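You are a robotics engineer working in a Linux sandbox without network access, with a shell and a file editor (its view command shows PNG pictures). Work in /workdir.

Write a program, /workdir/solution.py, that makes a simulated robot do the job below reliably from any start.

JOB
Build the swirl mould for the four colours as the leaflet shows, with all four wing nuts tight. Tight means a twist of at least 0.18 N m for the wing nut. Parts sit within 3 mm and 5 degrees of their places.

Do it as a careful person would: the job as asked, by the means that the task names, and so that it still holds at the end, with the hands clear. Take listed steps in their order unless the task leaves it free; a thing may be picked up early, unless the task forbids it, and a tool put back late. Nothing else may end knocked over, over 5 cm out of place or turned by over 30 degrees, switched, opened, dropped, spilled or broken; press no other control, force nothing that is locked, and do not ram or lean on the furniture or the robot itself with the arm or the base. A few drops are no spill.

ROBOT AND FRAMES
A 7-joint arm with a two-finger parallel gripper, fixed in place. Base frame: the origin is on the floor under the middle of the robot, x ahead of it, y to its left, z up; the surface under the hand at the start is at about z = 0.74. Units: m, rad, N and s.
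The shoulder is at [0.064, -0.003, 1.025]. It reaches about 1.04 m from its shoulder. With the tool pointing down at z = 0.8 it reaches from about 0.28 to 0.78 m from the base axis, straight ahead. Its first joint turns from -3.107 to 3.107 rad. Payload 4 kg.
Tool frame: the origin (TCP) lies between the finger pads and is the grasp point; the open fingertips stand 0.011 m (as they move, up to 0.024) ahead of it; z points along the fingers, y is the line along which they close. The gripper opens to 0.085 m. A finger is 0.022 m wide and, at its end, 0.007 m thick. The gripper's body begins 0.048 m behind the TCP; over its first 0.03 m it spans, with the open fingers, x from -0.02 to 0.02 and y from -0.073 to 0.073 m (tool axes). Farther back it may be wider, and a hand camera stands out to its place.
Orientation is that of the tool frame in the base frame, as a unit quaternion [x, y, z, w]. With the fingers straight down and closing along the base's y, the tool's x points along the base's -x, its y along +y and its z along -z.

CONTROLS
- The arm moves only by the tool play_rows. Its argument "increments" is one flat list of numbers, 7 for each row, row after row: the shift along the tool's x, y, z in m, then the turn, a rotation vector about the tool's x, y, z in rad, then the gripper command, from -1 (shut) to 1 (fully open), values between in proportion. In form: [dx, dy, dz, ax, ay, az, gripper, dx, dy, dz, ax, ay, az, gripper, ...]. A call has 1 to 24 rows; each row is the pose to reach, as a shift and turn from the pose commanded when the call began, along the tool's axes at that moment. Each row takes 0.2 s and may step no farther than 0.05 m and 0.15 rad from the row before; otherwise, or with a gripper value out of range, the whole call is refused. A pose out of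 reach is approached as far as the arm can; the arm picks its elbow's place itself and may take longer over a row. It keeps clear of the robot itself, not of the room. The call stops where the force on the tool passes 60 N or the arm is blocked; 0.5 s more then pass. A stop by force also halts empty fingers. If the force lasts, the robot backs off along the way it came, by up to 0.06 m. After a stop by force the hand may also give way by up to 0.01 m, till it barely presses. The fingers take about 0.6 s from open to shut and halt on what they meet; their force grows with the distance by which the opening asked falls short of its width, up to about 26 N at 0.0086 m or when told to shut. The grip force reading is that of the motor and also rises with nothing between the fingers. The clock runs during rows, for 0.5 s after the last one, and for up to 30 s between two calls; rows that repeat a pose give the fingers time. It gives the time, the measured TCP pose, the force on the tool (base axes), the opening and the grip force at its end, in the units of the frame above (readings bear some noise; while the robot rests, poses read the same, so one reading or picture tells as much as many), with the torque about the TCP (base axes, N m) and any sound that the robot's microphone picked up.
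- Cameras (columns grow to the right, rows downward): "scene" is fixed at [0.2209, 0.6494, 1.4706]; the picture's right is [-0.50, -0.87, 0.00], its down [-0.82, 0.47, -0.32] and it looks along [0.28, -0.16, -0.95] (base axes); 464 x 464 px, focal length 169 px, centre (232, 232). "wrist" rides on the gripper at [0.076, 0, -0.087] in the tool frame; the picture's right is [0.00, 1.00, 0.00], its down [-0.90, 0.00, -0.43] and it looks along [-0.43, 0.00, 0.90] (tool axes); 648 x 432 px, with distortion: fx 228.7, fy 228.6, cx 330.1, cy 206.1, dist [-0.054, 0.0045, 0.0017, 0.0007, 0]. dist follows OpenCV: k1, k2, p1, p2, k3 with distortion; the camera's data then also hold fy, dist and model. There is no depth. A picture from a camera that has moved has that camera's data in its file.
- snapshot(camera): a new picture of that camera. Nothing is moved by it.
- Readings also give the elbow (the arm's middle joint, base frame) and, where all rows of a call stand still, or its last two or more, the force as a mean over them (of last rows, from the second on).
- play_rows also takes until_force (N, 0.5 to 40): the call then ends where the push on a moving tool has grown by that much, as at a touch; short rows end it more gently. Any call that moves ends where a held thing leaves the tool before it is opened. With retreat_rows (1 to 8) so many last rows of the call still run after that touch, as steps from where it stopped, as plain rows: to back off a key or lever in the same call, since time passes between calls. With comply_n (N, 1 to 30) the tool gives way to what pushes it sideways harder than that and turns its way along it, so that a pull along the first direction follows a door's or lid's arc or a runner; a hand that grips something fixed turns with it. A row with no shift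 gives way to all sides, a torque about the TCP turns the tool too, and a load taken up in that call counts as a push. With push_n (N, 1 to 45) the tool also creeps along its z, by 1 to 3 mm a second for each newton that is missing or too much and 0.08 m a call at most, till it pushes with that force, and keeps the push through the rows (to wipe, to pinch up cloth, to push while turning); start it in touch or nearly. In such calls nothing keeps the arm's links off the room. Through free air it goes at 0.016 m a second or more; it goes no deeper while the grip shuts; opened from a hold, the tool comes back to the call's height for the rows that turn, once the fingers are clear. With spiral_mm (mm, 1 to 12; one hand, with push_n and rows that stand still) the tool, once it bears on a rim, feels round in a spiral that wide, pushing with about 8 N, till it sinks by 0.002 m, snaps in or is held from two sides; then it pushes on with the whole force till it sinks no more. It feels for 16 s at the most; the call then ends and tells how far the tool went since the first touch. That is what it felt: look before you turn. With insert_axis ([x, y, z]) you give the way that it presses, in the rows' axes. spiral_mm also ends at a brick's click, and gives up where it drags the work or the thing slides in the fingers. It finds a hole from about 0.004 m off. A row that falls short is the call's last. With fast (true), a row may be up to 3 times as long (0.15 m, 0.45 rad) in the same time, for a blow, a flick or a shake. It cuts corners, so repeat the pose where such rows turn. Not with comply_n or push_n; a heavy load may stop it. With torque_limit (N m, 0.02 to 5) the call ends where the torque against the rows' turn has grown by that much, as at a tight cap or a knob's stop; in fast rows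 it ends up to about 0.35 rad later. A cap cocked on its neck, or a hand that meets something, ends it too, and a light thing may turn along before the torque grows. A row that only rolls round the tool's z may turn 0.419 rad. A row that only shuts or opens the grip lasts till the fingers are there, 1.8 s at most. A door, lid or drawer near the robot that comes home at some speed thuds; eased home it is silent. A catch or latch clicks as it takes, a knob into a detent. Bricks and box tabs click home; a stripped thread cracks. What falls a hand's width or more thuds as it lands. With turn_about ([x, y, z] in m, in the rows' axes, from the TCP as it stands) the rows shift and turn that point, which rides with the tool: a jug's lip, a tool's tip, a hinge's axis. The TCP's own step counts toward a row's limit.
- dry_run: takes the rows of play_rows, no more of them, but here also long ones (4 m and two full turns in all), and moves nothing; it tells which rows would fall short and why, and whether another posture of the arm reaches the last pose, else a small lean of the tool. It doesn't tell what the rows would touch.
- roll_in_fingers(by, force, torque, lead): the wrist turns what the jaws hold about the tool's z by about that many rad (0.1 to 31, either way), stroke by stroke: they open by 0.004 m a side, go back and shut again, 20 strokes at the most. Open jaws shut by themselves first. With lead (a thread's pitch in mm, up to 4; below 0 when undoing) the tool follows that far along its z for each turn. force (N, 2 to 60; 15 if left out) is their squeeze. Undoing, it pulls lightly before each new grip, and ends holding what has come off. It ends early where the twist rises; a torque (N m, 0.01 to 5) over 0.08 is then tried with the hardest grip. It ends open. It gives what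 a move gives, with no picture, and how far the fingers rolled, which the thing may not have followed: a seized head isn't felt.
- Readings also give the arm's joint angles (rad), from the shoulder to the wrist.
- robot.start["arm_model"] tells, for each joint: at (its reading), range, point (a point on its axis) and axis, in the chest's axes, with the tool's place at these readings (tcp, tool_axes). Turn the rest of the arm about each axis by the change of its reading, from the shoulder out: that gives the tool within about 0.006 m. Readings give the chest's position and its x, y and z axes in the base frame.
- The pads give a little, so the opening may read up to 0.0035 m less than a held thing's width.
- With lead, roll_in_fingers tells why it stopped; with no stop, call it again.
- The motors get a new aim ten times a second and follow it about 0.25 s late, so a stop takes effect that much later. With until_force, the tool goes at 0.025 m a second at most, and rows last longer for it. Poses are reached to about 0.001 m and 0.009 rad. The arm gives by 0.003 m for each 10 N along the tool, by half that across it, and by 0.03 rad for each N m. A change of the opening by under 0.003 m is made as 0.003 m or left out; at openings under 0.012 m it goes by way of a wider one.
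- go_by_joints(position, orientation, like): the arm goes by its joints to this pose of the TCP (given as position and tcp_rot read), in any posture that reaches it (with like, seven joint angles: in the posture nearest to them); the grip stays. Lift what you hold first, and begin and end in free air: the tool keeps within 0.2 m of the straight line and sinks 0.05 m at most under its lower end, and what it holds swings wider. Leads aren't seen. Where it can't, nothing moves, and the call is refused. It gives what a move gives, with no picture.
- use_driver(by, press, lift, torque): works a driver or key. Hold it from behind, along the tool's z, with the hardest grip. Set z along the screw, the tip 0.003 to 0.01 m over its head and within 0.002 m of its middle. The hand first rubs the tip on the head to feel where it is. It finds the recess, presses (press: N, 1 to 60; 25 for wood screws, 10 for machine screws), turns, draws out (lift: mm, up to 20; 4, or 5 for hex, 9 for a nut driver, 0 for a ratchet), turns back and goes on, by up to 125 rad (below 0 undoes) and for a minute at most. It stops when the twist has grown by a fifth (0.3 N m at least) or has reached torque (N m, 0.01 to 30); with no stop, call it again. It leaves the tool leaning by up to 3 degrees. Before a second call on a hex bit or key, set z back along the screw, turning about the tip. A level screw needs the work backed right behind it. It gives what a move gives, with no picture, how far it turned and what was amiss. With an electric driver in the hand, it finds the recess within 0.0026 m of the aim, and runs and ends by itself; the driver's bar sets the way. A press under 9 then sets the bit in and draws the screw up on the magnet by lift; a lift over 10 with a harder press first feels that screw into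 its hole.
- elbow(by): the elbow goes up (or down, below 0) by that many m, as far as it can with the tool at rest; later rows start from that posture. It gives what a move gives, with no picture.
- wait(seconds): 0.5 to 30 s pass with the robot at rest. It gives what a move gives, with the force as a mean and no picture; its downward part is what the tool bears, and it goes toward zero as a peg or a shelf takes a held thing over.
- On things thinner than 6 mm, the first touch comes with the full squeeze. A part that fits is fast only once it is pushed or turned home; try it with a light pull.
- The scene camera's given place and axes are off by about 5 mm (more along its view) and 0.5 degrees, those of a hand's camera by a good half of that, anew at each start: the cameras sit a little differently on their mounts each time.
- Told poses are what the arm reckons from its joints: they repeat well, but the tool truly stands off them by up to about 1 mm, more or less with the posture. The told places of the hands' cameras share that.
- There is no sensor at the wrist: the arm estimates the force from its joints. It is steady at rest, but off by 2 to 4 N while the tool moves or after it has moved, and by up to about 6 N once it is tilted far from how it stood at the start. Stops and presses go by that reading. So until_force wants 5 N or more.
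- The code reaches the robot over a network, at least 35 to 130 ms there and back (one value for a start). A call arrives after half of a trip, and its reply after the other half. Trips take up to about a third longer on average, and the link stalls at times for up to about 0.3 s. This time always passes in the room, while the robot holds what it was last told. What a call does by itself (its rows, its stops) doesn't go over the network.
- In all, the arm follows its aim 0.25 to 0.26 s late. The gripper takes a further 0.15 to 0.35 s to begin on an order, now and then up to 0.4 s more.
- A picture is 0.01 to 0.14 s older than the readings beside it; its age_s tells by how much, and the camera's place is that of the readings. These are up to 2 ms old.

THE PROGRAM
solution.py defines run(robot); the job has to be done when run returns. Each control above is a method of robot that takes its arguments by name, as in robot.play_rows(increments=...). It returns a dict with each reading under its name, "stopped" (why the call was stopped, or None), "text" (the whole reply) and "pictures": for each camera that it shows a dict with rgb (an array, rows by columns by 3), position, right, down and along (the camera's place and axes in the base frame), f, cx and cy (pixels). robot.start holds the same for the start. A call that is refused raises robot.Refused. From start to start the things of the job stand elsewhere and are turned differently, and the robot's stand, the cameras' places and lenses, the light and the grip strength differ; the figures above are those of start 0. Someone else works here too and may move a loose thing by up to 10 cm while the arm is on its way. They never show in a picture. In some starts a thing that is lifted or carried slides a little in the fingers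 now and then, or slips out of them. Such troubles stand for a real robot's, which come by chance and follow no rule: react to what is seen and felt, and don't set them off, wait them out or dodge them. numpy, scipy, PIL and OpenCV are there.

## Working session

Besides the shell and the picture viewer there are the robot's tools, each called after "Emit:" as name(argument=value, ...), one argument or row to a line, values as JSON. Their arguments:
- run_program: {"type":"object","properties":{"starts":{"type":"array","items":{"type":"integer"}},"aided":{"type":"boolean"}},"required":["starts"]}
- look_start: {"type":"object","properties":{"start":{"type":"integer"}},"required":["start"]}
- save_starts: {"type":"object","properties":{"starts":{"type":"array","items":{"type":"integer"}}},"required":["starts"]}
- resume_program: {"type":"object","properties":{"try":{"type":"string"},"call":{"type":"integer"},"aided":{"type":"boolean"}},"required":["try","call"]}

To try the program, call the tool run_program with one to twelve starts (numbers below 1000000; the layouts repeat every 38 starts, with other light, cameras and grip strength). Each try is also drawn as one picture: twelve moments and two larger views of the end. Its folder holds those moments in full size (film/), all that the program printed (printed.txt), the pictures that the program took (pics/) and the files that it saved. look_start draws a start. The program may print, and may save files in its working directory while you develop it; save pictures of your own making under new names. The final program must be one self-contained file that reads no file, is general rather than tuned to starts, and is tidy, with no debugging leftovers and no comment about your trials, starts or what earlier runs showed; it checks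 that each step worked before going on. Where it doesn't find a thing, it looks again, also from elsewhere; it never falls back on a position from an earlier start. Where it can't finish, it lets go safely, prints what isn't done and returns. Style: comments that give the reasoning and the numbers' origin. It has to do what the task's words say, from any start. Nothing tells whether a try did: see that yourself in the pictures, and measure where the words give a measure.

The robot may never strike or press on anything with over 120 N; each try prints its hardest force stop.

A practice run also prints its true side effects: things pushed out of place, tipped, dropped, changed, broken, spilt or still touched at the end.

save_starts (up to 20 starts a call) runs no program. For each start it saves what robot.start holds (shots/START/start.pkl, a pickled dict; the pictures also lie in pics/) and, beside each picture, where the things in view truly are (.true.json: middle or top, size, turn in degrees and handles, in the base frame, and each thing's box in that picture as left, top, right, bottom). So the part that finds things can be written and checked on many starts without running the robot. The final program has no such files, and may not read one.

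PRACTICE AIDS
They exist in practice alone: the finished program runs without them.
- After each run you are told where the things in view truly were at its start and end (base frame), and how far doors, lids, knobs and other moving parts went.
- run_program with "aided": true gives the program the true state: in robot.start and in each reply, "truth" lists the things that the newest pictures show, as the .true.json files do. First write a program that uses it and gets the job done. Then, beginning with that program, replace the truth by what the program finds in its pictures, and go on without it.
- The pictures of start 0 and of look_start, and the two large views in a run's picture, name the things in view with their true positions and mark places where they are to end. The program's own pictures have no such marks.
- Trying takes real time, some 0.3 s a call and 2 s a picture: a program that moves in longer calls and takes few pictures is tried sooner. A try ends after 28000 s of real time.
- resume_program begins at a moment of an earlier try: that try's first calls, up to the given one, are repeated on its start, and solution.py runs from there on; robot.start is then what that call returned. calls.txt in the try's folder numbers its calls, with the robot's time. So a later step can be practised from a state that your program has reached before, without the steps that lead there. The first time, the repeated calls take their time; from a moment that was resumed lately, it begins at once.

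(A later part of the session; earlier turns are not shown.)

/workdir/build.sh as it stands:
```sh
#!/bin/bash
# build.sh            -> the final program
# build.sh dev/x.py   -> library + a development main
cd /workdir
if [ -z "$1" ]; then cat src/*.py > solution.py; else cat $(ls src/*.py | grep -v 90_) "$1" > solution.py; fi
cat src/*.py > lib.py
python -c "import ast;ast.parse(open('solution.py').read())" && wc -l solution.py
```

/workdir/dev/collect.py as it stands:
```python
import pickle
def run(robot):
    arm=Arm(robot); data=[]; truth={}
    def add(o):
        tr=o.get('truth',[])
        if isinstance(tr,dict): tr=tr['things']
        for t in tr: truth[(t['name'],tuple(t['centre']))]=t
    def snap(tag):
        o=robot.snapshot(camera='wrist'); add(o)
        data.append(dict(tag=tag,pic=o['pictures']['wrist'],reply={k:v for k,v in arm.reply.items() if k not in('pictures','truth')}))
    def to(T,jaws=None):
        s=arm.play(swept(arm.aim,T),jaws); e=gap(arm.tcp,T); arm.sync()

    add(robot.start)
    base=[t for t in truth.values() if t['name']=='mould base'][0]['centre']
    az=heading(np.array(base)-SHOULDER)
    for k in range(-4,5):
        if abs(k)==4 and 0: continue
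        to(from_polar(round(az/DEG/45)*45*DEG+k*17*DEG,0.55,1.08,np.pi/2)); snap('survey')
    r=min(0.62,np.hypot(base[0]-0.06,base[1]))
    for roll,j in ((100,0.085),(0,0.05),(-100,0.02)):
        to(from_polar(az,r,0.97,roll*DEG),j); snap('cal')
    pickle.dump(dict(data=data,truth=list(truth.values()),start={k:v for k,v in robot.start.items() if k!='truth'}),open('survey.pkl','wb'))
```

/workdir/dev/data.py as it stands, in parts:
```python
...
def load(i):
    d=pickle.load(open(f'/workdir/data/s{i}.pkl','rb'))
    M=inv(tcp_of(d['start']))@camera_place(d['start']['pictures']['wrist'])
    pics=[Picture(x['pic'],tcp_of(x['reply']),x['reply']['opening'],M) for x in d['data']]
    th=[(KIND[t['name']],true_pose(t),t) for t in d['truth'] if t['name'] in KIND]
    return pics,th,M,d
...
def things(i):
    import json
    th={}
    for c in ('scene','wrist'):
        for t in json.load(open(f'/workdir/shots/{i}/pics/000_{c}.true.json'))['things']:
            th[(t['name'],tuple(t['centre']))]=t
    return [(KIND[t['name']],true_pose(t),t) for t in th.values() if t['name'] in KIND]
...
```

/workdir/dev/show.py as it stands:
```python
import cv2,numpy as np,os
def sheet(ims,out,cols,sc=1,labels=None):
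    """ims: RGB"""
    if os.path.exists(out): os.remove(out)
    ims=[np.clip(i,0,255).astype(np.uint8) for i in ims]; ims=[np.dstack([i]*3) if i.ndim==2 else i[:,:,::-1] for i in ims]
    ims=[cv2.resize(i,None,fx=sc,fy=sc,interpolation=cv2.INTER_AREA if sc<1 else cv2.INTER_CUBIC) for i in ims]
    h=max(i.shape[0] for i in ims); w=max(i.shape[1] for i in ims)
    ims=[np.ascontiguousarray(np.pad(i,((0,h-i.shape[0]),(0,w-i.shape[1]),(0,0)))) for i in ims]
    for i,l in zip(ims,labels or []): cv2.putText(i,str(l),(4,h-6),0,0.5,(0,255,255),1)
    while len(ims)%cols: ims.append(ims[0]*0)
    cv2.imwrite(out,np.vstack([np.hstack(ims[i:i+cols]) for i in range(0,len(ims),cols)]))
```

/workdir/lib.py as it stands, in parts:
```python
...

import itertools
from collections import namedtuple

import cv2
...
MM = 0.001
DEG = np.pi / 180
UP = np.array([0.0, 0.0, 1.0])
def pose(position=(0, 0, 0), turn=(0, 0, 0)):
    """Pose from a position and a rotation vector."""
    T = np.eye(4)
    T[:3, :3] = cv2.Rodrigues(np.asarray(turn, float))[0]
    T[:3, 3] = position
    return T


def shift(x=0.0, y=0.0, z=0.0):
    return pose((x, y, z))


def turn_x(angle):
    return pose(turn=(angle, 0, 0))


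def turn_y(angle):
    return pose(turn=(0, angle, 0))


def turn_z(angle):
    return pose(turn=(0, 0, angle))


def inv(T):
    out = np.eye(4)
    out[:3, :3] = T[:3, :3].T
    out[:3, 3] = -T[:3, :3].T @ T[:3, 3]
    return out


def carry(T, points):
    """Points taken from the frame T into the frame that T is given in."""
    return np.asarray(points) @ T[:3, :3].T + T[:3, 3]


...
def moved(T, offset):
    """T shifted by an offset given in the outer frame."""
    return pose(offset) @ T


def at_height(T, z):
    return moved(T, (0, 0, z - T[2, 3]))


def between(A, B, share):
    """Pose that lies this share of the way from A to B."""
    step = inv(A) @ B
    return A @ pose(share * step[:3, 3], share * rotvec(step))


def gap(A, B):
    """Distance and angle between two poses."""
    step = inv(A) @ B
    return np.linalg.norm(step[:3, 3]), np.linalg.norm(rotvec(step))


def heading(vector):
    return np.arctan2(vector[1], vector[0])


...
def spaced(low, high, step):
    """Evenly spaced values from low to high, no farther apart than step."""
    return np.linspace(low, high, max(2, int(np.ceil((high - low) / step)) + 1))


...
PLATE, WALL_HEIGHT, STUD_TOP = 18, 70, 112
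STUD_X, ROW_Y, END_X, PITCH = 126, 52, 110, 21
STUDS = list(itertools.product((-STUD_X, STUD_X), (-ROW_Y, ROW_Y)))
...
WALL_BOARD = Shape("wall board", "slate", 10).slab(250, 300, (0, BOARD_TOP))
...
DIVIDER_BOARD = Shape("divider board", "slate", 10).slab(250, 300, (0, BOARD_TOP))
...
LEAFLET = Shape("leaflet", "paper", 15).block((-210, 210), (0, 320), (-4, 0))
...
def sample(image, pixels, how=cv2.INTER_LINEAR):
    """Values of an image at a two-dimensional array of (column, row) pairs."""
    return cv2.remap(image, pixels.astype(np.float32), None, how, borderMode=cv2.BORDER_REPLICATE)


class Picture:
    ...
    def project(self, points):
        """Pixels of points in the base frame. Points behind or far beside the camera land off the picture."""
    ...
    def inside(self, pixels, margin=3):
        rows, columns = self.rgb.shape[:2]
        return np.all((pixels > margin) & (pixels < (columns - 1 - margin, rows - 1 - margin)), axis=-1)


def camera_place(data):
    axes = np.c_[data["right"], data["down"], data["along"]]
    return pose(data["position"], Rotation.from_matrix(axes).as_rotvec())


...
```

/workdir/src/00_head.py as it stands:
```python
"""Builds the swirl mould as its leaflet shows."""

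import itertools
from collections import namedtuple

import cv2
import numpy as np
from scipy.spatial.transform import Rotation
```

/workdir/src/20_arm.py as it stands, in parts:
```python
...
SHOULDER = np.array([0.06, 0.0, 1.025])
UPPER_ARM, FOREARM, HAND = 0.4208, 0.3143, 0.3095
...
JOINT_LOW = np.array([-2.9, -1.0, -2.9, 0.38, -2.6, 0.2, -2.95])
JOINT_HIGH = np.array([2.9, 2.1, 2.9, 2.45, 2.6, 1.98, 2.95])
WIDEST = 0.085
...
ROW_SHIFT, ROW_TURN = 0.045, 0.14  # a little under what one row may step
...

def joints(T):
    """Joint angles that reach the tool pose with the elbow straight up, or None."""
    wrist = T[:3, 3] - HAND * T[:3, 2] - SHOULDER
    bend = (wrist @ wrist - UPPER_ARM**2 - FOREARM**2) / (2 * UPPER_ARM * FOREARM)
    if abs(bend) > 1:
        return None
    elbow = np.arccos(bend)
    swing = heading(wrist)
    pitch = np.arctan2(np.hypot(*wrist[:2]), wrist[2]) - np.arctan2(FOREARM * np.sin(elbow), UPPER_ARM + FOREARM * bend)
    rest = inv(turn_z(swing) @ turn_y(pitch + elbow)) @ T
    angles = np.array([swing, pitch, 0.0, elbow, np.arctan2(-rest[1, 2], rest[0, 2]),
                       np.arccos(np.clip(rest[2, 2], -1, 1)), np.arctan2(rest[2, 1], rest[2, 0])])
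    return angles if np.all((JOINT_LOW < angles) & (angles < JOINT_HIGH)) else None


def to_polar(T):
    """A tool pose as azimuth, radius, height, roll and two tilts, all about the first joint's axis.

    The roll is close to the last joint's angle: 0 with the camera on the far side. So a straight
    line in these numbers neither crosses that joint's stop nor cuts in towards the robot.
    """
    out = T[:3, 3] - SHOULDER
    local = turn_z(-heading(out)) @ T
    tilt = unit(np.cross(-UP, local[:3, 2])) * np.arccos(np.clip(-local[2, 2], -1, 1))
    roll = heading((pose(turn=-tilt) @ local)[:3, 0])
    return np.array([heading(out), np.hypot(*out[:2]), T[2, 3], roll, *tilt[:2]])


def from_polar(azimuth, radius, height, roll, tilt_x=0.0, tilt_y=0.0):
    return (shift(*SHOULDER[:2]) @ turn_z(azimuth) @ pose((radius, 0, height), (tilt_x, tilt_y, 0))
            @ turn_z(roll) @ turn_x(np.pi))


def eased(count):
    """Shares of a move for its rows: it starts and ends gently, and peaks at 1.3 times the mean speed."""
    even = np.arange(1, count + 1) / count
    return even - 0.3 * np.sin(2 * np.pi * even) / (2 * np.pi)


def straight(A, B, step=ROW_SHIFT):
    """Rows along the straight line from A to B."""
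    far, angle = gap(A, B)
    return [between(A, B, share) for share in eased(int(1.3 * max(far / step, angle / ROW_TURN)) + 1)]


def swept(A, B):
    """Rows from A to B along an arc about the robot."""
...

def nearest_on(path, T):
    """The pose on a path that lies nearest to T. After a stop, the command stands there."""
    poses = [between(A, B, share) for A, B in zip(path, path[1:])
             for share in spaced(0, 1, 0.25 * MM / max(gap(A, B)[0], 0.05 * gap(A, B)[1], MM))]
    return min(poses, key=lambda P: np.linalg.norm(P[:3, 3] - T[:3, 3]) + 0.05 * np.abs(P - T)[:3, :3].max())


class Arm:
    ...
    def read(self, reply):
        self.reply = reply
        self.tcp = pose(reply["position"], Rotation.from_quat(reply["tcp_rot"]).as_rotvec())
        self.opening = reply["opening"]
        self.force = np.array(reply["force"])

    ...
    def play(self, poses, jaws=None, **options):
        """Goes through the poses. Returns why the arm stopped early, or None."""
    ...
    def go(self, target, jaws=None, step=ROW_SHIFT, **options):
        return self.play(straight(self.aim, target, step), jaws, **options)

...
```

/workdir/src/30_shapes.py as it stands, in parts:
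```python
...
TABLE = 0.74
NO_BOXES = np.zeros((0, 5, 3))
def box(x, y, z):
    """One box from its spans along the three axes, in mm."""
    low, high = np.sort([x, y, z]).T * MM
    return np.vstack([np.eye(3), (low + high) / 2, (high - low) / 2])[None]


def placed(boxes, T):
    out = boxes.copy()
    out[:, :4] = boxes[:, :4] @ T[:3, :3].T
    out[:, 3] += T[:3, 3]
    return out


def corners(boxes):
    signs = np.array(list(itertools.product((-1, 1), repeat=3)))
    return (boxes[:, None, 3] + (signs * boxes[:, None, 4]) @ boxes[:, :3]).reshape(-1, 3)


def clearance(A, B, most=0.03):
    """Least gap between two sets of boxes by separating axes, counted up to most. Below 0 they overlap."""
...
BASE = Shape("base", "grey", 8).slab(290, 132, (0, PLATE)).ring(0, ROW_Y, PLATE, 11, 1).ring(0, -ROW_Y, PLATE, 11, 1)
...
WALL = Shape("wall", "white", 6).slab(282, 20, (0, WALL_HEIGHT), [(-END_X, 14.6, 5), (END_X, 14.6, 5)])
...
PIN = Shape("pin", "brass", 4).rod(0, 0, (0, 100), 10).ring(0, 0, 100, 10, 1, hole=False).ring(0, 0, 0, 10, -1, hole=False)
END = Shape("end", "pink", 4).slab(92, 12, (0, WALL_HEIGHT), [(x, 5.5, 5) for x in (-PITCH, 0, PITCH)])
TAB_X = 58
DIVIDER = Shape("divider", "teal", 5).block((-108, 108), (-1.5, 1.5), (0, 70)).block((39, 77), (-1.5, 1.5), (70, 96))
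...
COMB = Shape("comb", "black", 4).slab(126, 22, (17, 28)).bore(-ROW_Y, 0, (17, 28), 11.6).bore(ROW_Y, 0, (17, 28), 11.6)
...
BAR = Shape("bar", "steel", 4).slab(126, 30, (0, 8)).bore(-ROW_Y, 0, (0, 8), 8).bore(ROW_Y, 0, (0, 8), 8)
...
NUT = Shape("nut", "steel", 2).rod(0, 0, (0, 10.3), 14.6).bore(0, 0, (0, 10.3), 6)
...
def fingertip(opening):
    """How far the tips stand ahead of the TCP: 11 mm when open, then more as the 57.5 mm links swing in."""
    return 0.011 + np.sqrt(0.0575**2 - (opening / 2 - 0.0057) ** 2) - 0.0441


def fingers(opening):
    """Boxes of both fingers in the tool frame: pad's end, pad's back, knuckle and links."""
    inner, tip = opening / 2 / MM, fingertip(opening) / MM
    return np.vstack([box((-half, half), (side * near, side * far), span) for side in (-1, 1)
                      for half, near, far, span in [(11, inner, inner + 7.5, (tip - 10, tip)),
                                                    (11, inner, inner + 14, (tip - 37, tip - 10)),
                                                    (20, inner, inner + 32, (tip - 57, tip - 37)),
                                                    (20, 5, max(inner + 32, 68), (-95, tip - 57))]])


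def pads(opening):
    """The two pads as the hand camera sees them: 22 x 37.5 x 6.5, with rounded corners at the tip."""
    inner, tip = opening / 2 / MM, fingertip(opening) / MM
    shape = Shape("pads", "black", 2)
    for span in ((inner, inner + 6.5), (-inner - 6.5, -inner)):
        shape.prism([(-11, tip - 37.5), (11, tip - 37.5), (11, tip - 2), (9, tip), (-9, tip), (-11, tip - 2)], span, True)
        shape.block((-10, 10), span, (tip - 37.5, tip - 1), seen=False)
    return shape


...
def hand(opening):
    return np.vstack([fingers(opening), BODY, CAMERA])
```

View /workdir/v/a.png

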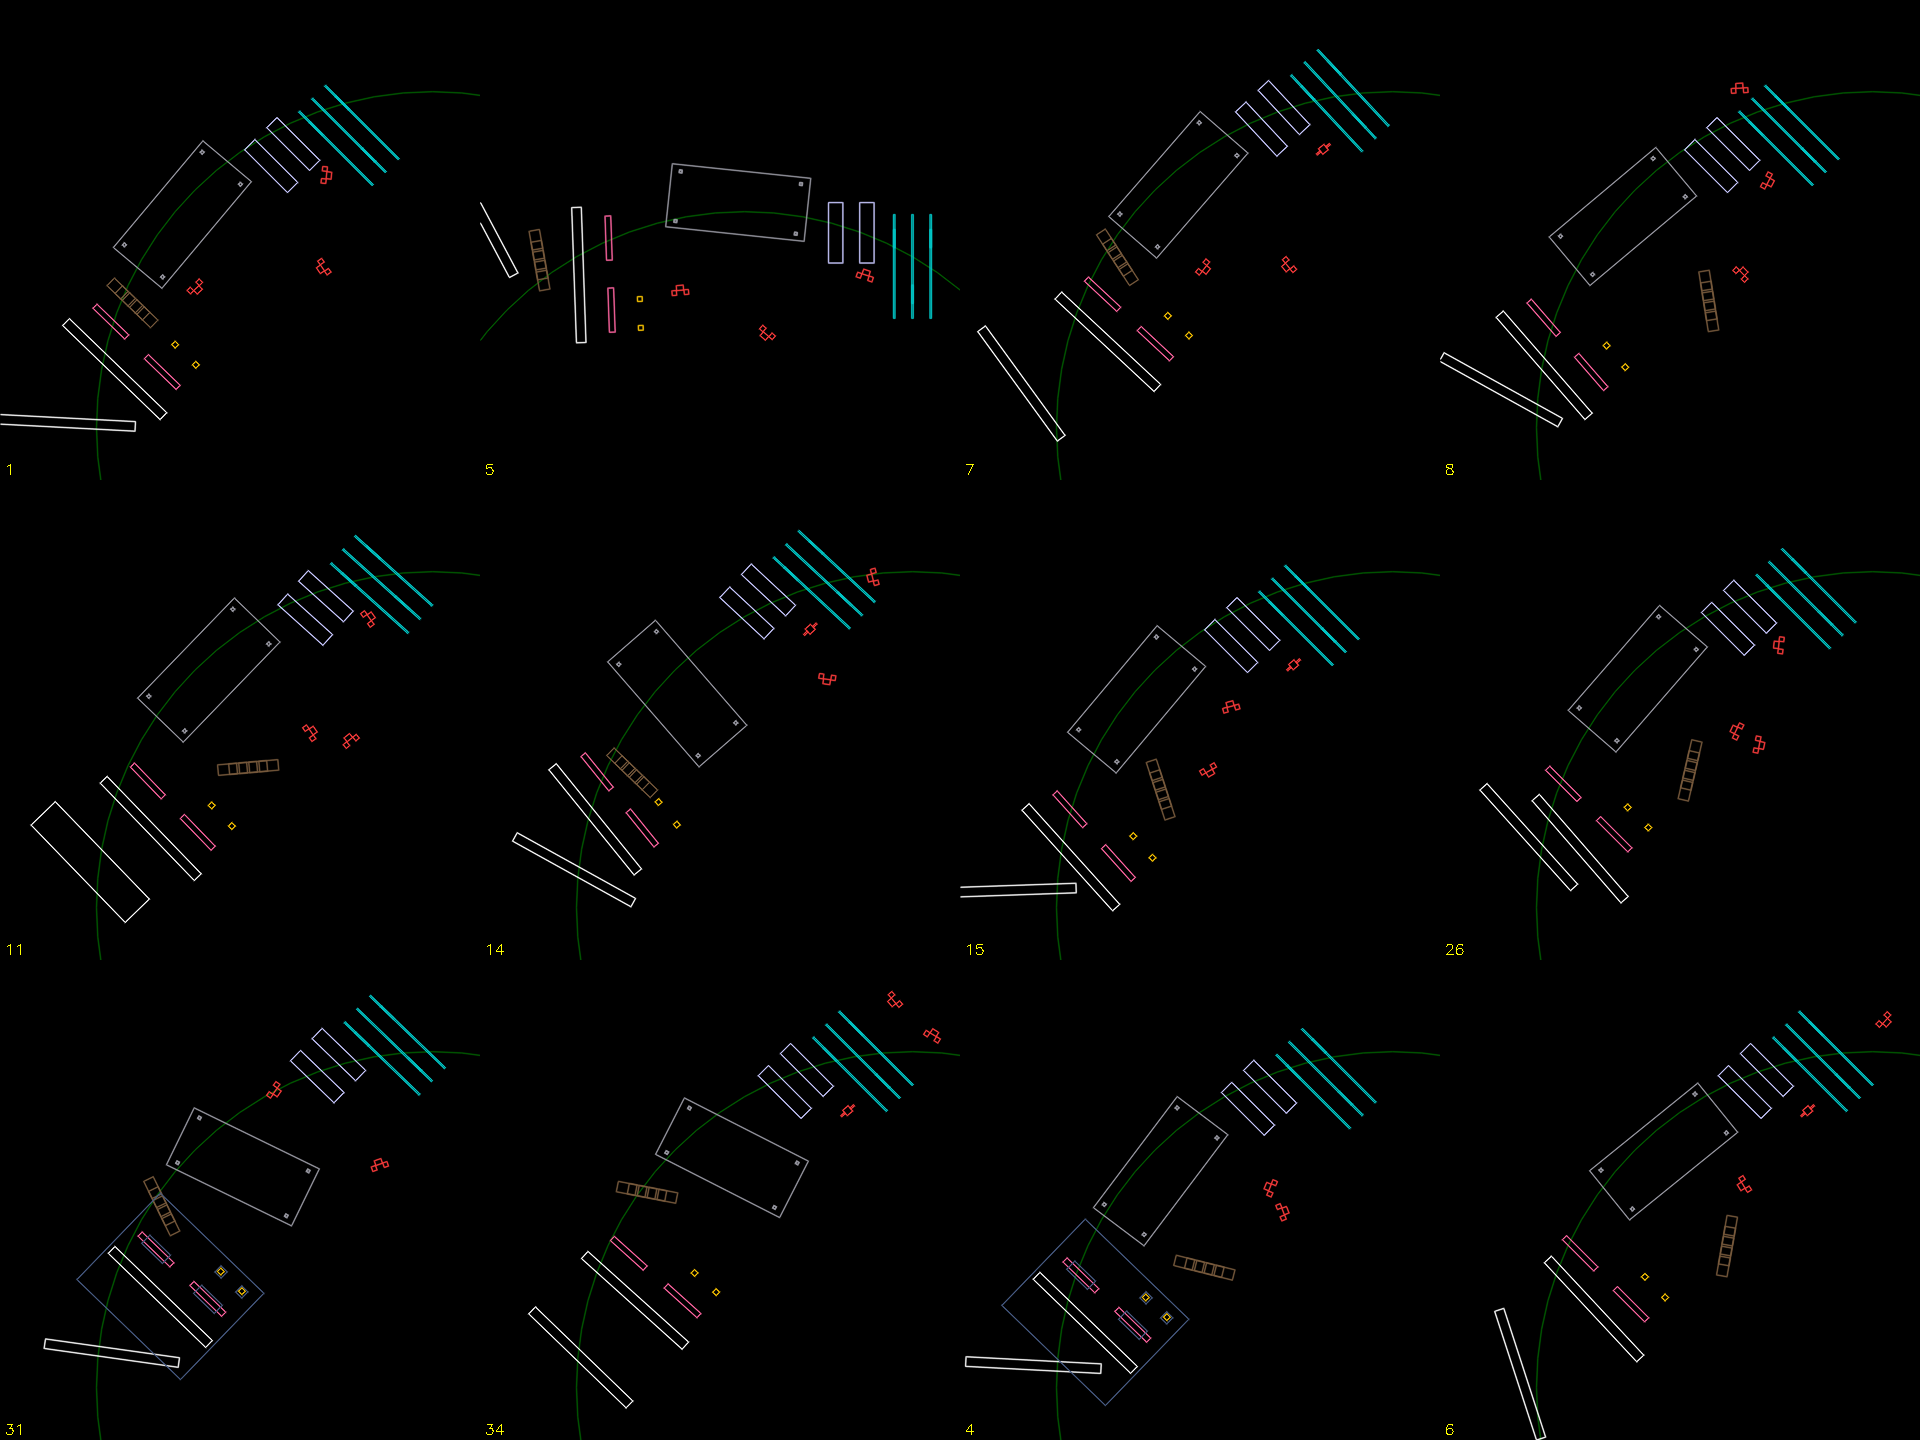

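```bash
cd /workdir && python - <<'E'
import re
s=open('src/30_shapes.py').read()
old=s[s.index('def fingers(opening):'):s.index('def pads(opening):')]
new='''def fingers(opening):
    """Boxes of both fingers in the tool frame: pad's end, pad's back, knuckle, inner links and the slanted outer link."""
    inner, tip = opening / 2 / MM, fingertip(opening) / MM
    knuckle = np.array([0, inner + 26, tip - 51])
    crank = np.array([0, 57 + 5 * opening / WIDEST, -64 - 23 * opening / WIDEST])
    link = knuckle - crank
    finger = np.vstack([box((-11, 11), (inner, inner + 7.5), (tip - 10, tip)),
                        box((-11, 11), (inner, inner + 14), (tip - 37, tip - 10)),
                        box((-20, 20), (inner, inner + 32), (tip - 57, tip - 37)),
                        box((-20, 20), (0, inner + 26), (-70, -48)), box((-20, 20), (0, 66), (-98, crank[2])),
                        placed(box((-14, 14), (-7, 7), (0, np.linalg.norm(link))),
                               pose(crank * MM, (np.arctan2(-link[1], link[2]), 0, 0)))])
    return np.vstack([finger, placed(finger, turn_z(np.pi))])


'''
s=s.replace(old,new)
open('src/30_shapes.py','w').write(s)
E
cat > src/50_plan.py <<'E'
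# ---------------------------------------------------------------------------
# Planning: what stands where, how a part can be held, and the ways between.
# ---------------------------------------------------------------------------


class Thing:
    def __init__(self, shape, T):
        self.shape, self.pose = shape, T
        self.seat = None  # its place in the base's frame, once it is built in

    @property
    def boxes(self):
        return placed(self.shape.boxes, self.pose)


class World:
    def __init__(self, table, half):
        """table is the pose of the top's middle, with x away from the robot; half holds its half sizes."""
        self.table, self.half = table, half
        self.things = []
        self.keep_out = NO_BOXES  # no part is set down here
        # Room walls and a cupboard stand right at the table's ends and back, so those edges count as walls.
        x, y = half / MM
        self.room = placed(np.vstack([box((-x, x), (-y, y), (-100, 0)), box((x, x + 200), (-y, y), (0, 900)),
                                      box((-x - 300, x), (y, y + 200), (0, 900)),
                                      box((-x, x), (-y - 200, -y), (0, 900))]), table)

    def all_of(self, shape):
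        return [thing for thing in self.things if thing.shape is shape]

    def loose(self, shape):
        return [thing for thing in self.all_of(shape) if thing.seat is None]

    def built(self, shape=None):
        return [thing for thing in self.things if thing.seat is not None and shape in (None, thing.shape)]

    @property
    def base(self):
        return self.all_of(BASE)[0]

    def move_mould(self, T):
        change = T @ inv(self.base.pose)
        for thing in self.built():
            thing.pose = change @ thing.pose

    def boxes(self, *without):
        return np.vstack([NO_BOXES] + [thing.boxes for thing in self.things if thing not in without])

    def obstacles(self, *without):
        """Heights are known better than places, so these are sunk by 2 mm: MARGIN then leaves 1 mm overhead."""
        return placed(np.vstack([self.room, self.boxes(*without)]), shift(z=-2 * MM))

    def on_table(self, points, margin):
        return np.all(np.abs(carry(inv(self.table), points)[..., :2]) < self.half - margin, axis=-1)


MARGIN = 3 * MM
STAND_OFF = 0.06  # the hand looks from this far back before it takes hold
PULL_OUT = 0.035  # more than the deepest holder, 25 mm
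OVERHEAD = TABLE + 0.135  # nothing but the leaflet stands higher than the mould's 114 mm

Grasp = namedtuple("Grasp", "pose width cost")
ACROSS = {"x": turn_z(np.pi / 2), "y": np.eye(4), "z": turn_x(np.pi / 2)}


def grasps(shape, axis, width, contact, bites, cost=0.0, leans=range(-70, 71, 10)):
    """Holds across one of the part's axes. The pads' tips pass the contact point by a bite (mm); a short one costs."""
    found = []
    for lean, bite, flip in itertools.product(leans, bites, (0, np.pi)):
        T = (pose(np.array(contact) * MM) @ ACROSS[axis] @ turn_y(np.pi - lean * DEG)
             @ shift(z=bite * MM - fingertip(width * MM)) @ turn_z(flip))
        if clearance(placed(hand((width + 1) * MM), T), shape.boxes) > 0:
            found.append(Grasp(T, width * MM, cost + 0.04 * (bites[0] - bite)))
    return found


def half_turn(axis, height):
    return shift(z=height * MM) @ pose(turn=np.pi * np.eye(3)["xyz".index(axis)]) @ shift(z=-height * MM)


AROUND = range(-180, 180, 10)
# The first hold of each part is the usual one. The others serve where it lies on its side or far off.
GRASPS = {
    WALL: [grasp for x in (0, -20, 20) for grasp in grasps(WALL, "y", 20, (x, 0, 55), (16,), abs(x) / 50)]
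    + grasps(WALL, "z", 70, (0, 0, 35), (7, 3), 1, AROUND),
    PIN: grasps(PIN, "y", 10, (0, 0, 95), (5, 2)) + grasps(PIN, "y", 10, (0, 0, 85), (3, 0), 0.5),
    END: grasps(END, "y", 12, (0, 0, 57), (12,)) + grasps(END, "y", 12, (-33, 0, 57), (10,), 0.5)
    + grasps(END, "y", 12, (33, 0, 57), (10,), 0.5) + grasps(END, "z", 70, (0, 0, 35), (4, 0, -3), 1, AROUND),
    DIVIDER: grasps(DIVIDER, "y", 3, (TAB_X, 0, 84), (11, 7)),
    COMB: grasps(COMB, "y", 22, (0, 0, 22), (3.5, 1, -2), 0, AROUND)
    + [grasp for x in (-53, 53) for grasp in grasps(COMB, "z", 11, (x, 0, 22.5), (8, 3), 1, (-90, 90))],
    BAR: grasps(BAR, "y", 30, (0, 0, 4), (2.5, 0.5, -1.5, -3.5)),
    NUT: grasps(NUT, "x", 34.6, (0, 0, 15), (7, 5, 3, 1, -1), 0, AROUND) + grasps(NUT, "z", 20.8, (0, 0, 10.4), (5, 2, -1), 1, AROUND),
}
# Turns that leave a part looking the same.
SAME = {
    WALL: [np.eye(4), half_turn("y", 35)],
    PIN: [turn_z(angle * DEG) @ flip for angle in range(0, 180, 15) for flip in (np.eye(4), half_turn("y", 50))],
    END: [np.eye(4), half_turn("y", 35)],
    DIVIDER: [np.eye(4)],
    COMB: [np.eye(4)],
    BAR: [np.eye(4), half_turn("y", 4)],
    NUT: [np.eye(4)],
}


def strain(T):
    """How awkward a pose is for the arm: infinite out of reach, and growing near the joints' stops."""
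    angles = joints(T)
    if angles is None:
        return np.inf
    return np.sum(np.clip(1 - np.minimum(angles - JOINT_LOW, JOINT_HIGH - angles) / (1, .2, 1, .3, .5, .3, .8), 0, 1) ** 2)


def access(obstacles, tool, width, rise):
    """Cost of a hand that comes or goes open along its fingers, and shut straight up or down; and that opening."""
    back = [tool @ shift(z=-far) for far in (0, 0.02, 0.04, STAND_OFF)]
    up = [moved(tool, (0, 0, far)) for far in spaced(0, rise, 0.03)[1:]]
    cost = max(strain(T) for T in (tool, back[-1], up[-1])) + 2 * (1 + tool[2, 2])
    if cost == np.inf or any(clearance(placed(hand(width), T), obstacles, 2 * MARGIN) < MARGIN for T in [tool] + up):
        return np.inf, None
    for spare, extra in ((22 * MM, 0), (14 * MM, 0.2), (8 * MM, 0.6)):
        opening = min(width + spare, WIDEST)
        if all(clearance(placed(hand(opening), T), obstacles, 2 * MARGIN) >= MARGIN for T in back):
            return cost + extra, opening
    return np.inf, None


def climb(T, height, radius):
    """Poses from T up to a height, drawn in towards the robot where the reach ends, and at last to the radius."""
    polar = to_polar(T)
    poses = []
    for z in spaced(polar[2], height, 0.03)[1:] if height > polar[2] else []:
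        polar[2] = z
        while joints(from_polar(*polar)) is None and polar[1] > 0.4:
            polar[1] -= 0.005
        poses.append(from_polar(*polar))
    polar[1] = min(polar[1], radius)
    return poses + [from_polar(*polar)]


def route(start, goal, load, obstacles):
    """Rows up, across and down that keep the load (boxes in the tool frame) clear, or None."""
    def room(T):
        return clearance(placed(load, T), obstacles, 0.015)

    def level(T):
        return T[2, 3] + OVERHEAD - corners(placed(load, T))[:, 2].min()

    def fine(rows, least):
        angles = [joints(T) for T in rows]
        return (all(a is not None for a in angles) and np.abs(np.diff(angles, axis=0)).max(initial=0) < 0.6
                and all(room(T) > least for T in rows))

    least = [room(T) - 2 * MM for T in (start, goal)]
    if np.all(np.less(gap(start, goal), (0.025, 0.2))):
        return straight(start, goal)
    for extra, radius in itertools.product((0, 0.04, 0.09, 0.15), (1, 0.56, 0.44)):
        up, down = (climb(T, level(T) + extra, radius) for T in (start, goal))
        a, b = up[-1], down[-1]
        across = swept(a, b)
        sag = max(level(T) - T[2, 3] for T in across)
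        across = [moved(T, (0, 0, max(0, level(T) - T[2, 3]))) for T in across] if sag > MM else across
        if fine(up, least[0]) and fine(down, least[1]) and fine(across, min(0.012, room(a) - MM, room(b) - MM)):
            stops = [start, *up, *across, *down[-2::-1], goal]
            return [T for A, B in zip(stops, stops[1:]) for T in even(A, B)]
    return None
E
```

```text
(no output)
```

```bash
cd /workdir && python - <<'E'
s=open('src/20_arm.py').read()
old=s[s.index('def joints(T):'):s.index('def to_polar(T):')]
new='''def joints(T):
    """Joint angles that reach the tool pose with the elbow straight up, or None."""
    x, y, z = (T[:3, 3] - HAND * T[:3, 2] - SHOULDER).tolist()
    bend = (x * x + y * y + z * z - UPPER_ARM**2 - FOREARM**2) / (2 * UPPER_ARM * FOREARM)
    if abs(bend) > 1:
        return None
    swing, elbow = math.atan2(y, x), math.acos(bend)
    pitch = math.atan2(math.hypot(x, y), z) - math.atan2(FOREARM * math.sin(elbow), UPPER_ARM + FOREARM * bend)
    a, b, c, d = math.cos(swing), math.sin(swing), math.cos(pitch + elbow), math.sin(pitch + elbow)
    rest = np.array([[a * c, b * c, -d], [-b, a, 0], [a * d, b * d, c]]) @ T[:3, :3]
    angles = np.array([swing, pitch, 0.0, elbow, math.atan2(-rest[1, 2], rest[0, 2]),
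                       math.atan2(math.hypot(*rest[:2, 2]), rest[2, 2]), math.atan2(rest[2, 1], rest[2, 0])])
    return angles if ((JOINT_LOW < angles) & (angles < JOINT_HIGH)).all() else None


'''
s=s.replace(old,new)
old=s[s.index('def eased(count):'):s.index('def nearest_on(')]
new='''def arc(A, B):
    """Poses from A to B along an arc about the robot."""
    a, b = to_polar(A), to_polar(B)
    return [from_polar(*(a + share * (b - a))) for share in spaced(0, 1, 0.1 / max(np.abs(b - a).max(), 0.1))]


def rows_along(stops, step=ROW_SHIFT):
    """Rows through a chain of poses. They start and end gently, and peak at 1.3 times the mean speed."""
    times = np.cumsum([0] + [max(far / step, angle / ROW_TURN, 1e-6) for far, angle in map(gap, stops, stops[1:])])
    even = np.linspace(0, 1, int(1.3 * times[-1]) + 2)[1:]
    places = np.interp(times[-1] * (even - 0.3 * np.sin(2 * np.pi * even) / (2 * np.pi)), times, range(len(stops)))
    legs = np.minimum(places.astype(int), len(stops) - 2)
    return [between(stops[leg], stops[leg + 1], place - leg) for leg, place in zip(legs, places)]


'''
s=s.replace(old,new)
s=s.replace("return self.play(straight(self.aim, target, step), jaws, **options)","return self.play(rows_along([self.aim, target], step), jaws, **options)")
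open('src/20_arm.py','w').write(s)
s=open('src/00_head.py').read().replace("import itertools\n","import itertools\nimport math\n")
open('src/00_head.py','w').write(s)

s=open('src/50_plan.py').read()
s=s[:s.index('# Turns that leave a part looking the same.')]+'''# Turns that leave a part looking the same.
SAME = {
    WALL: [np.eye(4), half_turn("y", 35)],
    PIN: [turn_z(angle * DEG) @ flip for angle in range(0, 360, 15) for flip in (np.eye(4), half_turn("y", 50))],
    END: [np.eye(4), half_turn("y", 35)],
    DIVIDER: [np.eye(4)],
    COMB: [np.eye(4), turn_z(np.pi)],
    BAR: [np.eye(4)] + [half_turn(axis, 4) for axis in "xyz"],
    NUT: [np.eye(4), turn_z(np.pi)],
}
# Tilts, in degrees about its length, from which a part let go on the table falls upright.
# Both stay well under the angle at which it would tip the other way, some 35 degrees.
TILTS = {COMB: (0, -16, 16, -24, 24), NUT: (0, -10, 10, -18, 18)}


def strain(T):
    """How awkward a pose is for the arm: infinite out of reach, and growing near the joints' stops."""
    angles = joints(T)
    if angles is None:
        return np.inf
    nearness = 1 - np.minimum(angles - JOINT_LOW, JOINT_HIGH - angles) / (1, 0.2, 1, 0.3, 0.5, 0.3, 0.8)
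    return (np.maximum(nearness, 0) ** 2).sum()


def effort(tool, rise):
    """Cost of a tool pose that is reached along the fingers and left straight up, or the other way round."""
    cost = strain(tool) if tool[2, 2] < 0.05 else np.inf
    if cost < np.inf:
        cost = max(cost, strain(tool @ shift(z=-STAND_OFF)), strain(moved(tool, rise * UP)))
    return cost + 2 * (1 + tool[2, 2])


def opening_for(tool, width, rise, obstacles):
    """The widest useful opening with which the hand fits in at this pose, or None."""
    def free(opening, poses):
        boxes = hand(opening)
        return all(clearance(placed(boxes, T), obstacles, 2 * MARGIN) >= MARGIN for T in poses)

    if free(width, [moved(tool, far * UP) for far in spaced(0, rise, 0.03)]):
        for spare in (22 * MM, 14 * MM, 8 * MM):
            if free(min(width + spare, WIDEST), [tool @ shift(z=-far) for far in spaced(0, STAND_OFF, 0.02)]):
                return min(width + spare, WIDEST)
    return None


Stop = namedtuple("Stop", "cost part opening")  # the part's pose where the hand takes or leaves it
Move = namedtuple("Move", "cost grasp take leave")


def best_stop(shape, poses, grasp, rise, obstacles):
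    """The cheapest of a part's poses, and of their look-alikes, that the hand can serve with this grasp."""
    options = [(effort(T @ same @ grasp.pose, rise), T @ same) for T in poses for same in SAME[shape]]
    for cost, T in sorted(options, key=lambda option: option[0]):
        opening = opening_for(T @ grasp.pose, grasp.width, rise, obstacles) if cost < np.inf else None
        if opening:
            return Stop(cost + 30 * (grasp.width + 22 * MM - opening), T, opening)
    return None


def best_move(shape, start, goals, rise, obstacles, choice):
    """The cheapest way to carry a part from its pose to one of the goals in one grasp, or None."""
    def least(grasp):
        return grasp.cost + sum(2 + 2 * min((T @ same @ grasp.pose)[2, 2] for T in poses for same in SAME[shape][:4])
                                for poses in ([start], goals))

    best = None
    for bound, grasp in sorted(((least(grasp), grasp) for grasp in choice), key=lambda option: option[0]):
        if best and bound >= best.cost:
            break
        take = best_stop(shape, [start], grasp, PULL_OUT, obstacles)
        leave = take and best_stop(shape, goals, grasp, rise, obstacles)
        if leave and (not best or grasp.cost + take.cost + leave.cost < best.cost):
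            best = Move(grasp.cost + take.cost + leave.cost, grasp, take, leave)
    return best


def resting(shape, T, height=TABLE):
    """T raised or lowered till the shape's lowest corner is at this height."""
    return moved(T, (height - corners(placed(shape.boxes, T))[:, 2].min()) * UP)


def free_spots(world, thing, count=5):
    """Places on the bare table, within easy reach and with most room around them."""
    boxes = np.vstack([world.boxes(thing), world.keep_out])
    probe = box((-1, 1), (-1, 1), (0, 60))
    grid = [from_polar(azimuth, radius, TABLE, 0)[:3, 3] for radius in np.arange(0.34, 0.68, 0.02)
            for azimuth in np.arange(-2, 2.6, 0.02 / radius)]
    rated = [(np.abs(np.hypot(*(spot - SHOULDER)[:2]) - 0.52) / 5 - clearance(placed(probe, pose(spot)), boxes, 0.09), spot)
             for spot in grid if world.on_table(spot, 0.05)]
    spots = []
    for _, spot in sorted(rated, key=lambda option: option[0]):
        if len(spots) < count and all(np.linalg.norm(spot - other) > 0.05 for other in spots):
            spots.append(spot)
    return spots


def set_down_poses(world, thing, spot, turn):
    """A part's poses on a spot, turned so and then all the way round, where it keeps clear of other things."""
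    boxes = np.vstack([world.boxes(thing), world.keep_out])
    poses = [resting(thing.shape, pose(spot) @ turn_z(yaw * DEG) @ turn) for yaw in range(0, 360, 15)]
    poses = [moved(T, (spot - corners(placed(thing.shape.boxes, T)).mean(0)) * (1, 1, 0)) for T in poses]
    return [T for T in poses if clearance(placed(thing.shape.boxes, T), boxes) > 0.012
            and world.on_table(corners(placed(thing.shape.boxes, T)), 0.015).all()]


def climb(T, height, radius):
    """Poses from T up to a height, drawn in towards the robot where the reach ends, and at last to the radius."""
    polar = to_polar(T)
    poses = [T]
    for polar[2] in spaced(polar[2], max(height, polar[2]), 0.02)[1:]:
        while joints(from_polar(*polar)) is None and polar[1] > 0.4:
            polar[1] -= 0.005
        poses.append(from_polar(*polar))
    polar[1] = min(polar[1], radius)
    return poses + [from_polar(*polar)]


def route(start, goal, load, obstacles):
    """Rows up, across and down that keep the load (boxes in the tool frame) clear, or None."""
    def room(T):
        return clearance(placed(load, T), obstacles, 0.02)

    def level(T):
        return T[2, 3] + OVERHEAD - corners(placed(load, T))[:, 2].min()

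    def fine(poses, least):
        angles = [joints(T) for T in poses[1:]]
        return (all(a is not None for a in angles) and np.abs(np.diff(angles, axis=0)).max(initial=0) < 0.7
                and all(room(T) > least for T in poses))

    for extra, radius in itertools.product((0, 0.04, 0.09, 0.15), (1, 0.58, 0.46)):
        up, down = (climb(T, level(T) + extra, radius) for T in (start, goal))
        across = [at_height(T, max(T[2, 3], level(T))) for T in arc(up[-1], down[-1])]
        if (fine(up, min(room(start), 0.012) - 2 * MM) and fine(down, min(room(goal), 0.012) - 2 * MM)
                and fine(across, min(room(up[-1]), room(down[-1])) - 5 * MM)):
            # The arm lags and would cut the corners, so it gets a row to catch up at each.
            return rows_along(up) + [up[-1]] + rows_along(across) + [down[-1]] + rows_along(down[::-1])
    return None
'''
open('src/50_plan.py','w').write(s)
E
./build.sh dev/collect.py && time python -c "
from lib import *
for s,g in GRASPS.items(): print(s.name,len(g))"
```

```text
899 solution.py
wall 120
pin 120
end 302
divider 52
comb 224
bar 120
nut 576
real	0m0.854s
user	0m0.898s
sys	0m0.076s
```

```bash
cd /workdir && python - <<'E'
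s=open('src/50_plan.py').read()
old=s[s.index('def climb(T'):]
s=s.replace(old,'''def best_set_down(world, thing, upright=True):
    """A move onto the bare table that stands the part up or, failing that, brings it nearer as it lies."""
    shape, obstacles = thing.shape, world.obstacles(thing)
    turns = [turn_x(tilt * DEG) for tilt in TILTS.get(shape, (0,))] if upright else []
    if upright and shape is END:  # lying flat, it can only be stood on its short side
        turns.append(turn_y(np.pi / 2))
    spots = free_spots(world, thing)
    for turn, spot in itertools.product(turns + [moved(thing.pose, -thing.pose[:3, 3])], spots):
        poses = set_down_poses(world, thing, spot, turn)
        move = poses and best_move(shape, thing.pose, poses, PULL_OUT, obstacles, GRASPS[shape])
        if move:
            return move
    return None


'''+old)
open('src/50_plan.py','w').write(s)
E
cat > src/60_mould.py <<'E'
# ---------------------------------------------------------------------------
# The mould: where each part belongs, in the base's frame.
# ---------------------------------------------------------------------------

RIM = PLATE + WALL_HEIGHT  # the top of walls, ends and dividers
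PIN_FOOT = 8


def seat_at(x, y, z, yaw):
    return pose(np.array([x, y, z]) * MM, (0, 0, yaw * DEG))


# The leaflet's steps. The +y side of walls and ends, with the grooves, looks inwards. The outer
# dividers have their tabs at one end and the middle one at the other.
SEATS = {
    WALL: [seat_at(0, -ROW_Y, PLATE, 0), seat_at(0, ROW_Y, PLATE, 180)],
    PIN: [seat_at(0, y, PIN_FOOT, 0) for y in (-ROW_Y, ROW_Y)],
    END: [seat_at(END_X, 0, PLATE, 90), seat_at(-END_X, 0, PLATE, -90)],
    DIVIDER: [seat_at(0, -PITCH, PLATE, 0), seat_at(0, 0, PLATE, 180), seat_at(0, PITCH, PLATE, 0)],
    COMB: [seat_at(0, 0, RIM - 17, 90)],
    BAR: [seat_at(x, 0, RIM, 90) for x in (-STUD_X, STUD_X)],
    NUT: [seat_at(x, y, RIM + 8, 0) for x, y in STUDS],
}
# How far above its seat a part first meets what it has to slide over or into.
ENTRY = {WALL: (STUD_TOP - PLATE) * MM, PIN: (RIM - PIN_FOOT) * MM, END: WALL_HEIGHT * MM, DIVIDER: WALL_HEIGHT * MM,
         COMB: (PIN_FOOT + 100 - RIM) * MM, BAR: (STUD_TOP - RIM) * MM, NUT: (STUD_TOP - RIM - 8) * MM}
HOVER = 7 * MM  # above the entry, while the part is lined up
# The parts that guide another one in, and how far from its middle they do so.
GUIDES = {PIN: (WALL, 0), END: (WALL, 46 * MM), DIVIDER: (END, 108 * MM), COMB: (PIN, ROW_Y * MM)}
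SCREW_REACH = 0.68  # a nut is turned with the tool straight down, which reaches 0.69 m at that height


def open_seats(world, shape):
    return [seat for seat in SEATS[shape] if not any(thing.seat is seat for thing in world.built())]


def lined_up(world, shape, seat):
    """A seat in the robot's frame, shifted and turned by the play that its guides have taken up."""
    T = world.base.pose @ seat
    if shape not in GUIDES:
        return T
    kind, half = GUIDES[shape]
    offsets = []
    for side in (-1, 1):
        point = carry(T, (side * half, 0, RIM * MM - seat[2, 3]))
        guide = min(world.built(kind), key=lambda thing: np.linalg.norm(thing.pose[:2, 3] - point[:2]))
        drawn = upright_like(guide, world.base.pose @ guide.seat)
        offsets.append((carry(guide.pose @ inv(drawn), point) - point) @ T[:3, :3])
    (x0, y0, _), (x1, y1, _) = offsets
    return T @ shift((x0 + x1) / 2, (y0 + y1) / 2) @ turn_z((y1 - y0) / (2 * half) if half else 0)


def upright_like(thing, T):
    """The look-alike of the pose T that is nearest to the thing's own."""
    return min((T @ same for same in SAME[thing.shape]), key=lambda other: gap(other, thing.pose)[1])


def stud_reach(T):
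    return np.hypot(*(carry(T, [(x * MM, y * MM, 0) for x, y in STUDS]) - SHOULDER)[:, :2].T).max()


def haul_path(world, movable):
    """Poses of the base for a short slide that brings all studs within reach, past all but the movable things."""
    start = world.base.pose
    boxes = world.boxes(*world.built(), *movable)
    least = min(4 * MM, clearance(placed(BASE.boxes, start), boxes) - 0.5 * MM)
    along, aside = (world.table[:3, axis] for axis in (0, 1))

    def slid(pull, side, turn):
        return moved(start @ turn_z(turn), side * aside - pull * along)

    def free(T):
        plate = placed(BASE.boxes, T)
        return clearance(plate, boxes, 0.01) > least and world.on_table(corners(plate), 0.01).all()

    options = itertools.product(np.arange(0, 0.25, 0.01), np.arange(-20, 21) * 4 * MM, np.arange(-30, 31) * 2 * DEG)
    for pull, side, turn in sorted(options, key=lambda option: np.hypot(np.hypot(*option[:2]), 0.1 * option[2])):
        goal = slid(pull, side, turn)
        if stud_reach(goal) < SCREW_REACH - 4 * MM and free(goal):
            for via in (slid(share * pull, side, turn) for share in (1, 0.5, 0)):
                path = rows_along([start, via, goal], 0.01)
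                if all(free(T) for T in path):
                    return path
    return None
E
cat >> dev/data.py <<'E'
def table_from_scene(st):
    sc=st['pictures']['scene']
    p=Picture(sc,np.eye(4),0.085,camera_place(sc))
    xs=np.arange(-0.8,1.5,0.005); X,Y=np.meshgrid(xs,xs)
    px=p.project(np.dstack([X,Y,0*X+TABLE])); o=sample(p.rgb,px)*p.inside(px)[...,None]
    l=np.log(o+4); a=l[...,0]-l[...,1]; b=l[...,1]-l[...,2]
    m=((a>0.08)&(a<0.6)&(b>0.15)&(b<0.75)).astype(np.uint8)
    m=cv2.morphologyEx(m,cv2.MORPH_OPEN,np.ones((5,5)))
    n,lab,stt,c=cv2.connectedComponentsWithStats(cv2.dilate(m,np.ones((9,9))))
    k=1+np.argmax(stt[1:,4])
    pts=np.c_[X[(lab==k)&(m>0)],Y[(lab==k)&(m>0)]].astype(np.float32)
    r=cv2.minAreaRect(pts); ang=round(r[2]%90/45)%2*45*DEG
    u=np.array([np.cos(ang),np.sin(ang)]); v=np.array([-u[1],u[0]])
    far=np.percentile(pts@u,99.8); right=np.percentile(pts@v,0.3)
    return pose((*((far-0.4)*u+(right+0.66)*v),TABLE),(0,0,ang)),np.array([0.4,0.66])
def true_world(i):
    import os
    st=pickle.load(open(f'/workdir/shots/{i}/start.pkl','rb'))
    w=World(*table_from_scene(st)); th=things(i)
    if os.path.exists(f'/workdir/data/s{i}.pkl'):
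        for x in load(i)[1]:
            if not any(y[0] is x[0] and np.linalg.norm(np.subtract(x[2]['centre'],y[2]['centre']))<0.004 for y in th): th.append(x)
    w.things=[Thing(s,T) for s,T,t in th]
    def frame(P,Q):
        P=np.array(P)*MM; Q=np.array(Q); a=heading(Q[1]-Q[0])-heading(P[1]-P[0])
        T=turn_z(a); return moved(T,(*(Q.mean(0)[:2]-carry(T,(*P.mean(0),0))[:2]),TABLE))
    side=lambda t:t.pose[:3,3]@w.table[:3,1]; depth=lambda t:t.pose[:3,3]@w.table[:3,0]
    if not w.all_of(WALL_BOARD): w.things.append(Thing(WALL_BOARD,frame([(35,-75),(35,75)],[t.pose[:3,3] for t in sorted(w.all_of(END),key=depth)])))
    if not w.all_of(DIVIDER_BOARD): w.things.append(Thing(DIVIDER_BOARD,frame([(103,0),(27,0)],[t.pose[:3,3] for t in sorted(w.all_of(DIVIDER),key=side)[::2]])))
    if not w.all_of(LEAFLET): w.things.append(Thing(LEAFLET,w.table@shift(0.07,0.05)@turn_z(-np.pi/2)@shift(z=0.003)@turn_x(55*DEG)))
    w.base.seat=np.eye(4)
    return w
E
cat > dev/sim.py <<'E'
from data import *
import time
def lean(T): return np.degrees(np.arccos(np.clip(-T[2,2],-1,1)))
def one(i):
    w=true_world(i); out=[]; t0=time.time(); at=[from_polar(heading(w.table[:3,0]),0.5,1.05,0)]
    def do(t,m,tag):
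        ob=w.obstacles(t); A=m.take.part@m.grasp.pose; B=m.leave.part@m.grasp.pose
        r1=route(at[0],A@shift(z=-STAND_OFF),hand(m.take.opening),w.obstacles())
        rise=PULL_OUT if tag else ENTRY[t.shape]+HOVER
        r2=route(moved(A,PULL_OUT*UP),moved(B,rise*UP),np.vstack([hand(m.grasp.width),placed(t.shape.boxes,inv(m.grasp.pose))]),ob)
        at[0]=B@shift(z=-STAND_OFF); t.pose=m.leave.part
        out.append(f"{t.shape.name[0]}{tag}{lean(A):.0f}/{lean(B):.0f}"+('' if r1 else '!R1')+('' if r2 else '!R2'))
    def stage(t):
        m=best_set_down(w,t)
        if not m: out.append(t.shape.name+'!NOSTAGE'); return False
        do(t,m,'s')
        up=t.pose[2,2]
        if up>0.85: t.pose=resting(t.shape,pose(t.pose[:3,3],(0,0,heading(t.pose[:3,0]))))
        return True
    for shape in SEATS:
        tries=0
        while w.loose(shape) and open_seats(w,shape) and tries<8:
            if w.built(WALL) and stud_reach(w.base.pose)>SCREW_REACH:
                mov=w.loose(NUT)+w.loose(COMB); path=haul_path(w,mov)
                if path is None: out.append('!NOHAUL'); return out,w
                w.keep_out=np.vstack([placed(BASE.boxes[:1],T) for T in path])
                for t in mov:
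                    if clearance(t.boxes,w.keep_out)<0.004: stage(t)
                d=gap(w.base.pose,path[-1]); out.append(f'H{d[0]*1000:.0f},{d[1]/DEG:.0f}'); w.move_mould(path[-1]); w.keep_out=NO_BOXES
            opts=[]
            for t in w.loose(shape):
                for seat in open_seats(w,shape):
                    for drop in ((0,0.045) if shape is WALL else (0,)):
                        goals=[moved(w.base.pose@seat,drop*UP)]; ch=GRASPS[shape]
                        if shape is NUT: goals=[goals[0]@turn_z(a*DEG) for a in range(0,180,30)]; ch=[g for g in ch if g.pose[2,2]<-0.999 and g.width>0.03]
                        m=best_move(shape,t.pose,goals,ENTRY[shape]+HOVER-drop,w.obstacles(t),ch)
                        if m: opts.append((m.cost-(100 if drop else 0),t,seat,m)); break
            if opts:
                c,t,seat,m=min(opts,key=lambda o:o[0]); do(t,m,''); t.seat=seat; t.pose=upright_like(t,w.base.pose@seat)
            else:
                tries+=1
                if not any(stage(t) for t in w.loose(shape)): break
        if w.loose(shape): out.append('!LEFT_'+shape.name); return out,w
    out.append(f'{time.time()-t0:.0f}s')
    return out,w
if __name__=='__main__':
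    from multiprocessing import Pool
    L=[int(a) for a in sys.argv[1:]] or range(38)
    def f(i): return ' '.join(one(i)[0])
    with Pool(2) as p:
        for i,o in zip(L,p.imap(f,L)): print(i,o,flush=True)
E
./build.sh dev/collect.py; export OMP_NUM_THREADS=1; time python dev/sim.py 0 1 2 3 5 11 35
```

```text
998 solution.py
0 w0/0 H30,8 w0/0 p0/0 p0/0 e0/0 e0/0 d0/0 d0/0 d10/10 c0/0 b0/0 bar!NOSTAGE !LEFT_bar
1 w0/0 ns10/82 H80,0 w20/20 p0/0 p0/0 e0/0 e10/10 d0/0 d0/0 d10/10 c10/10 b0/0 b0/0 n0/0 ns30/60 n0/0 ns30/60 n0/0 ns10/80 n0/0 11s
2 w0/0 w0/0 p0/0 p0/0 e0/0 e10/10 d0/0 d0/0 d10/10 c10/10 b0/0 b0/0 n0/0 ns30/60 n0/0 ns30/60 n0/0 nut!NOSTAGE !LEFT_nut
3 w0/0 H20,4 w10/10 p0/0 p0/0 e0/0 e10/10 d0/0 d0/0 d10/10 c10/10 b0/0 b0/0 ns10/82 n0/0 ns0/0 ns20/70 n0/0 ns30/60 n0/0 ns10/80 n0/0 25s
5 w0/0 ns10/80!R2 H110,6 w40/40!R1 p0/0 p0/0 e0/0 e10/10 d0/0 d10/10 d20/20 c10/10 b10/10 b0/0 n0/0 ns20/70 n0/0 ns20/70 n0/0 ns20/70 n0/0 4s
11 w0/0 H70,2 wall!NOSTAGE !LEFT_wall
35 w0/0 H20,0 w10/10 p0/0 p0/0 e0/0 e0/0 d0/0 d0/0 d10/10 comb!NOSTAGE !LEFT_comb
real	0m36.093s
user	0m56.576s
sys	0m0.265s
```

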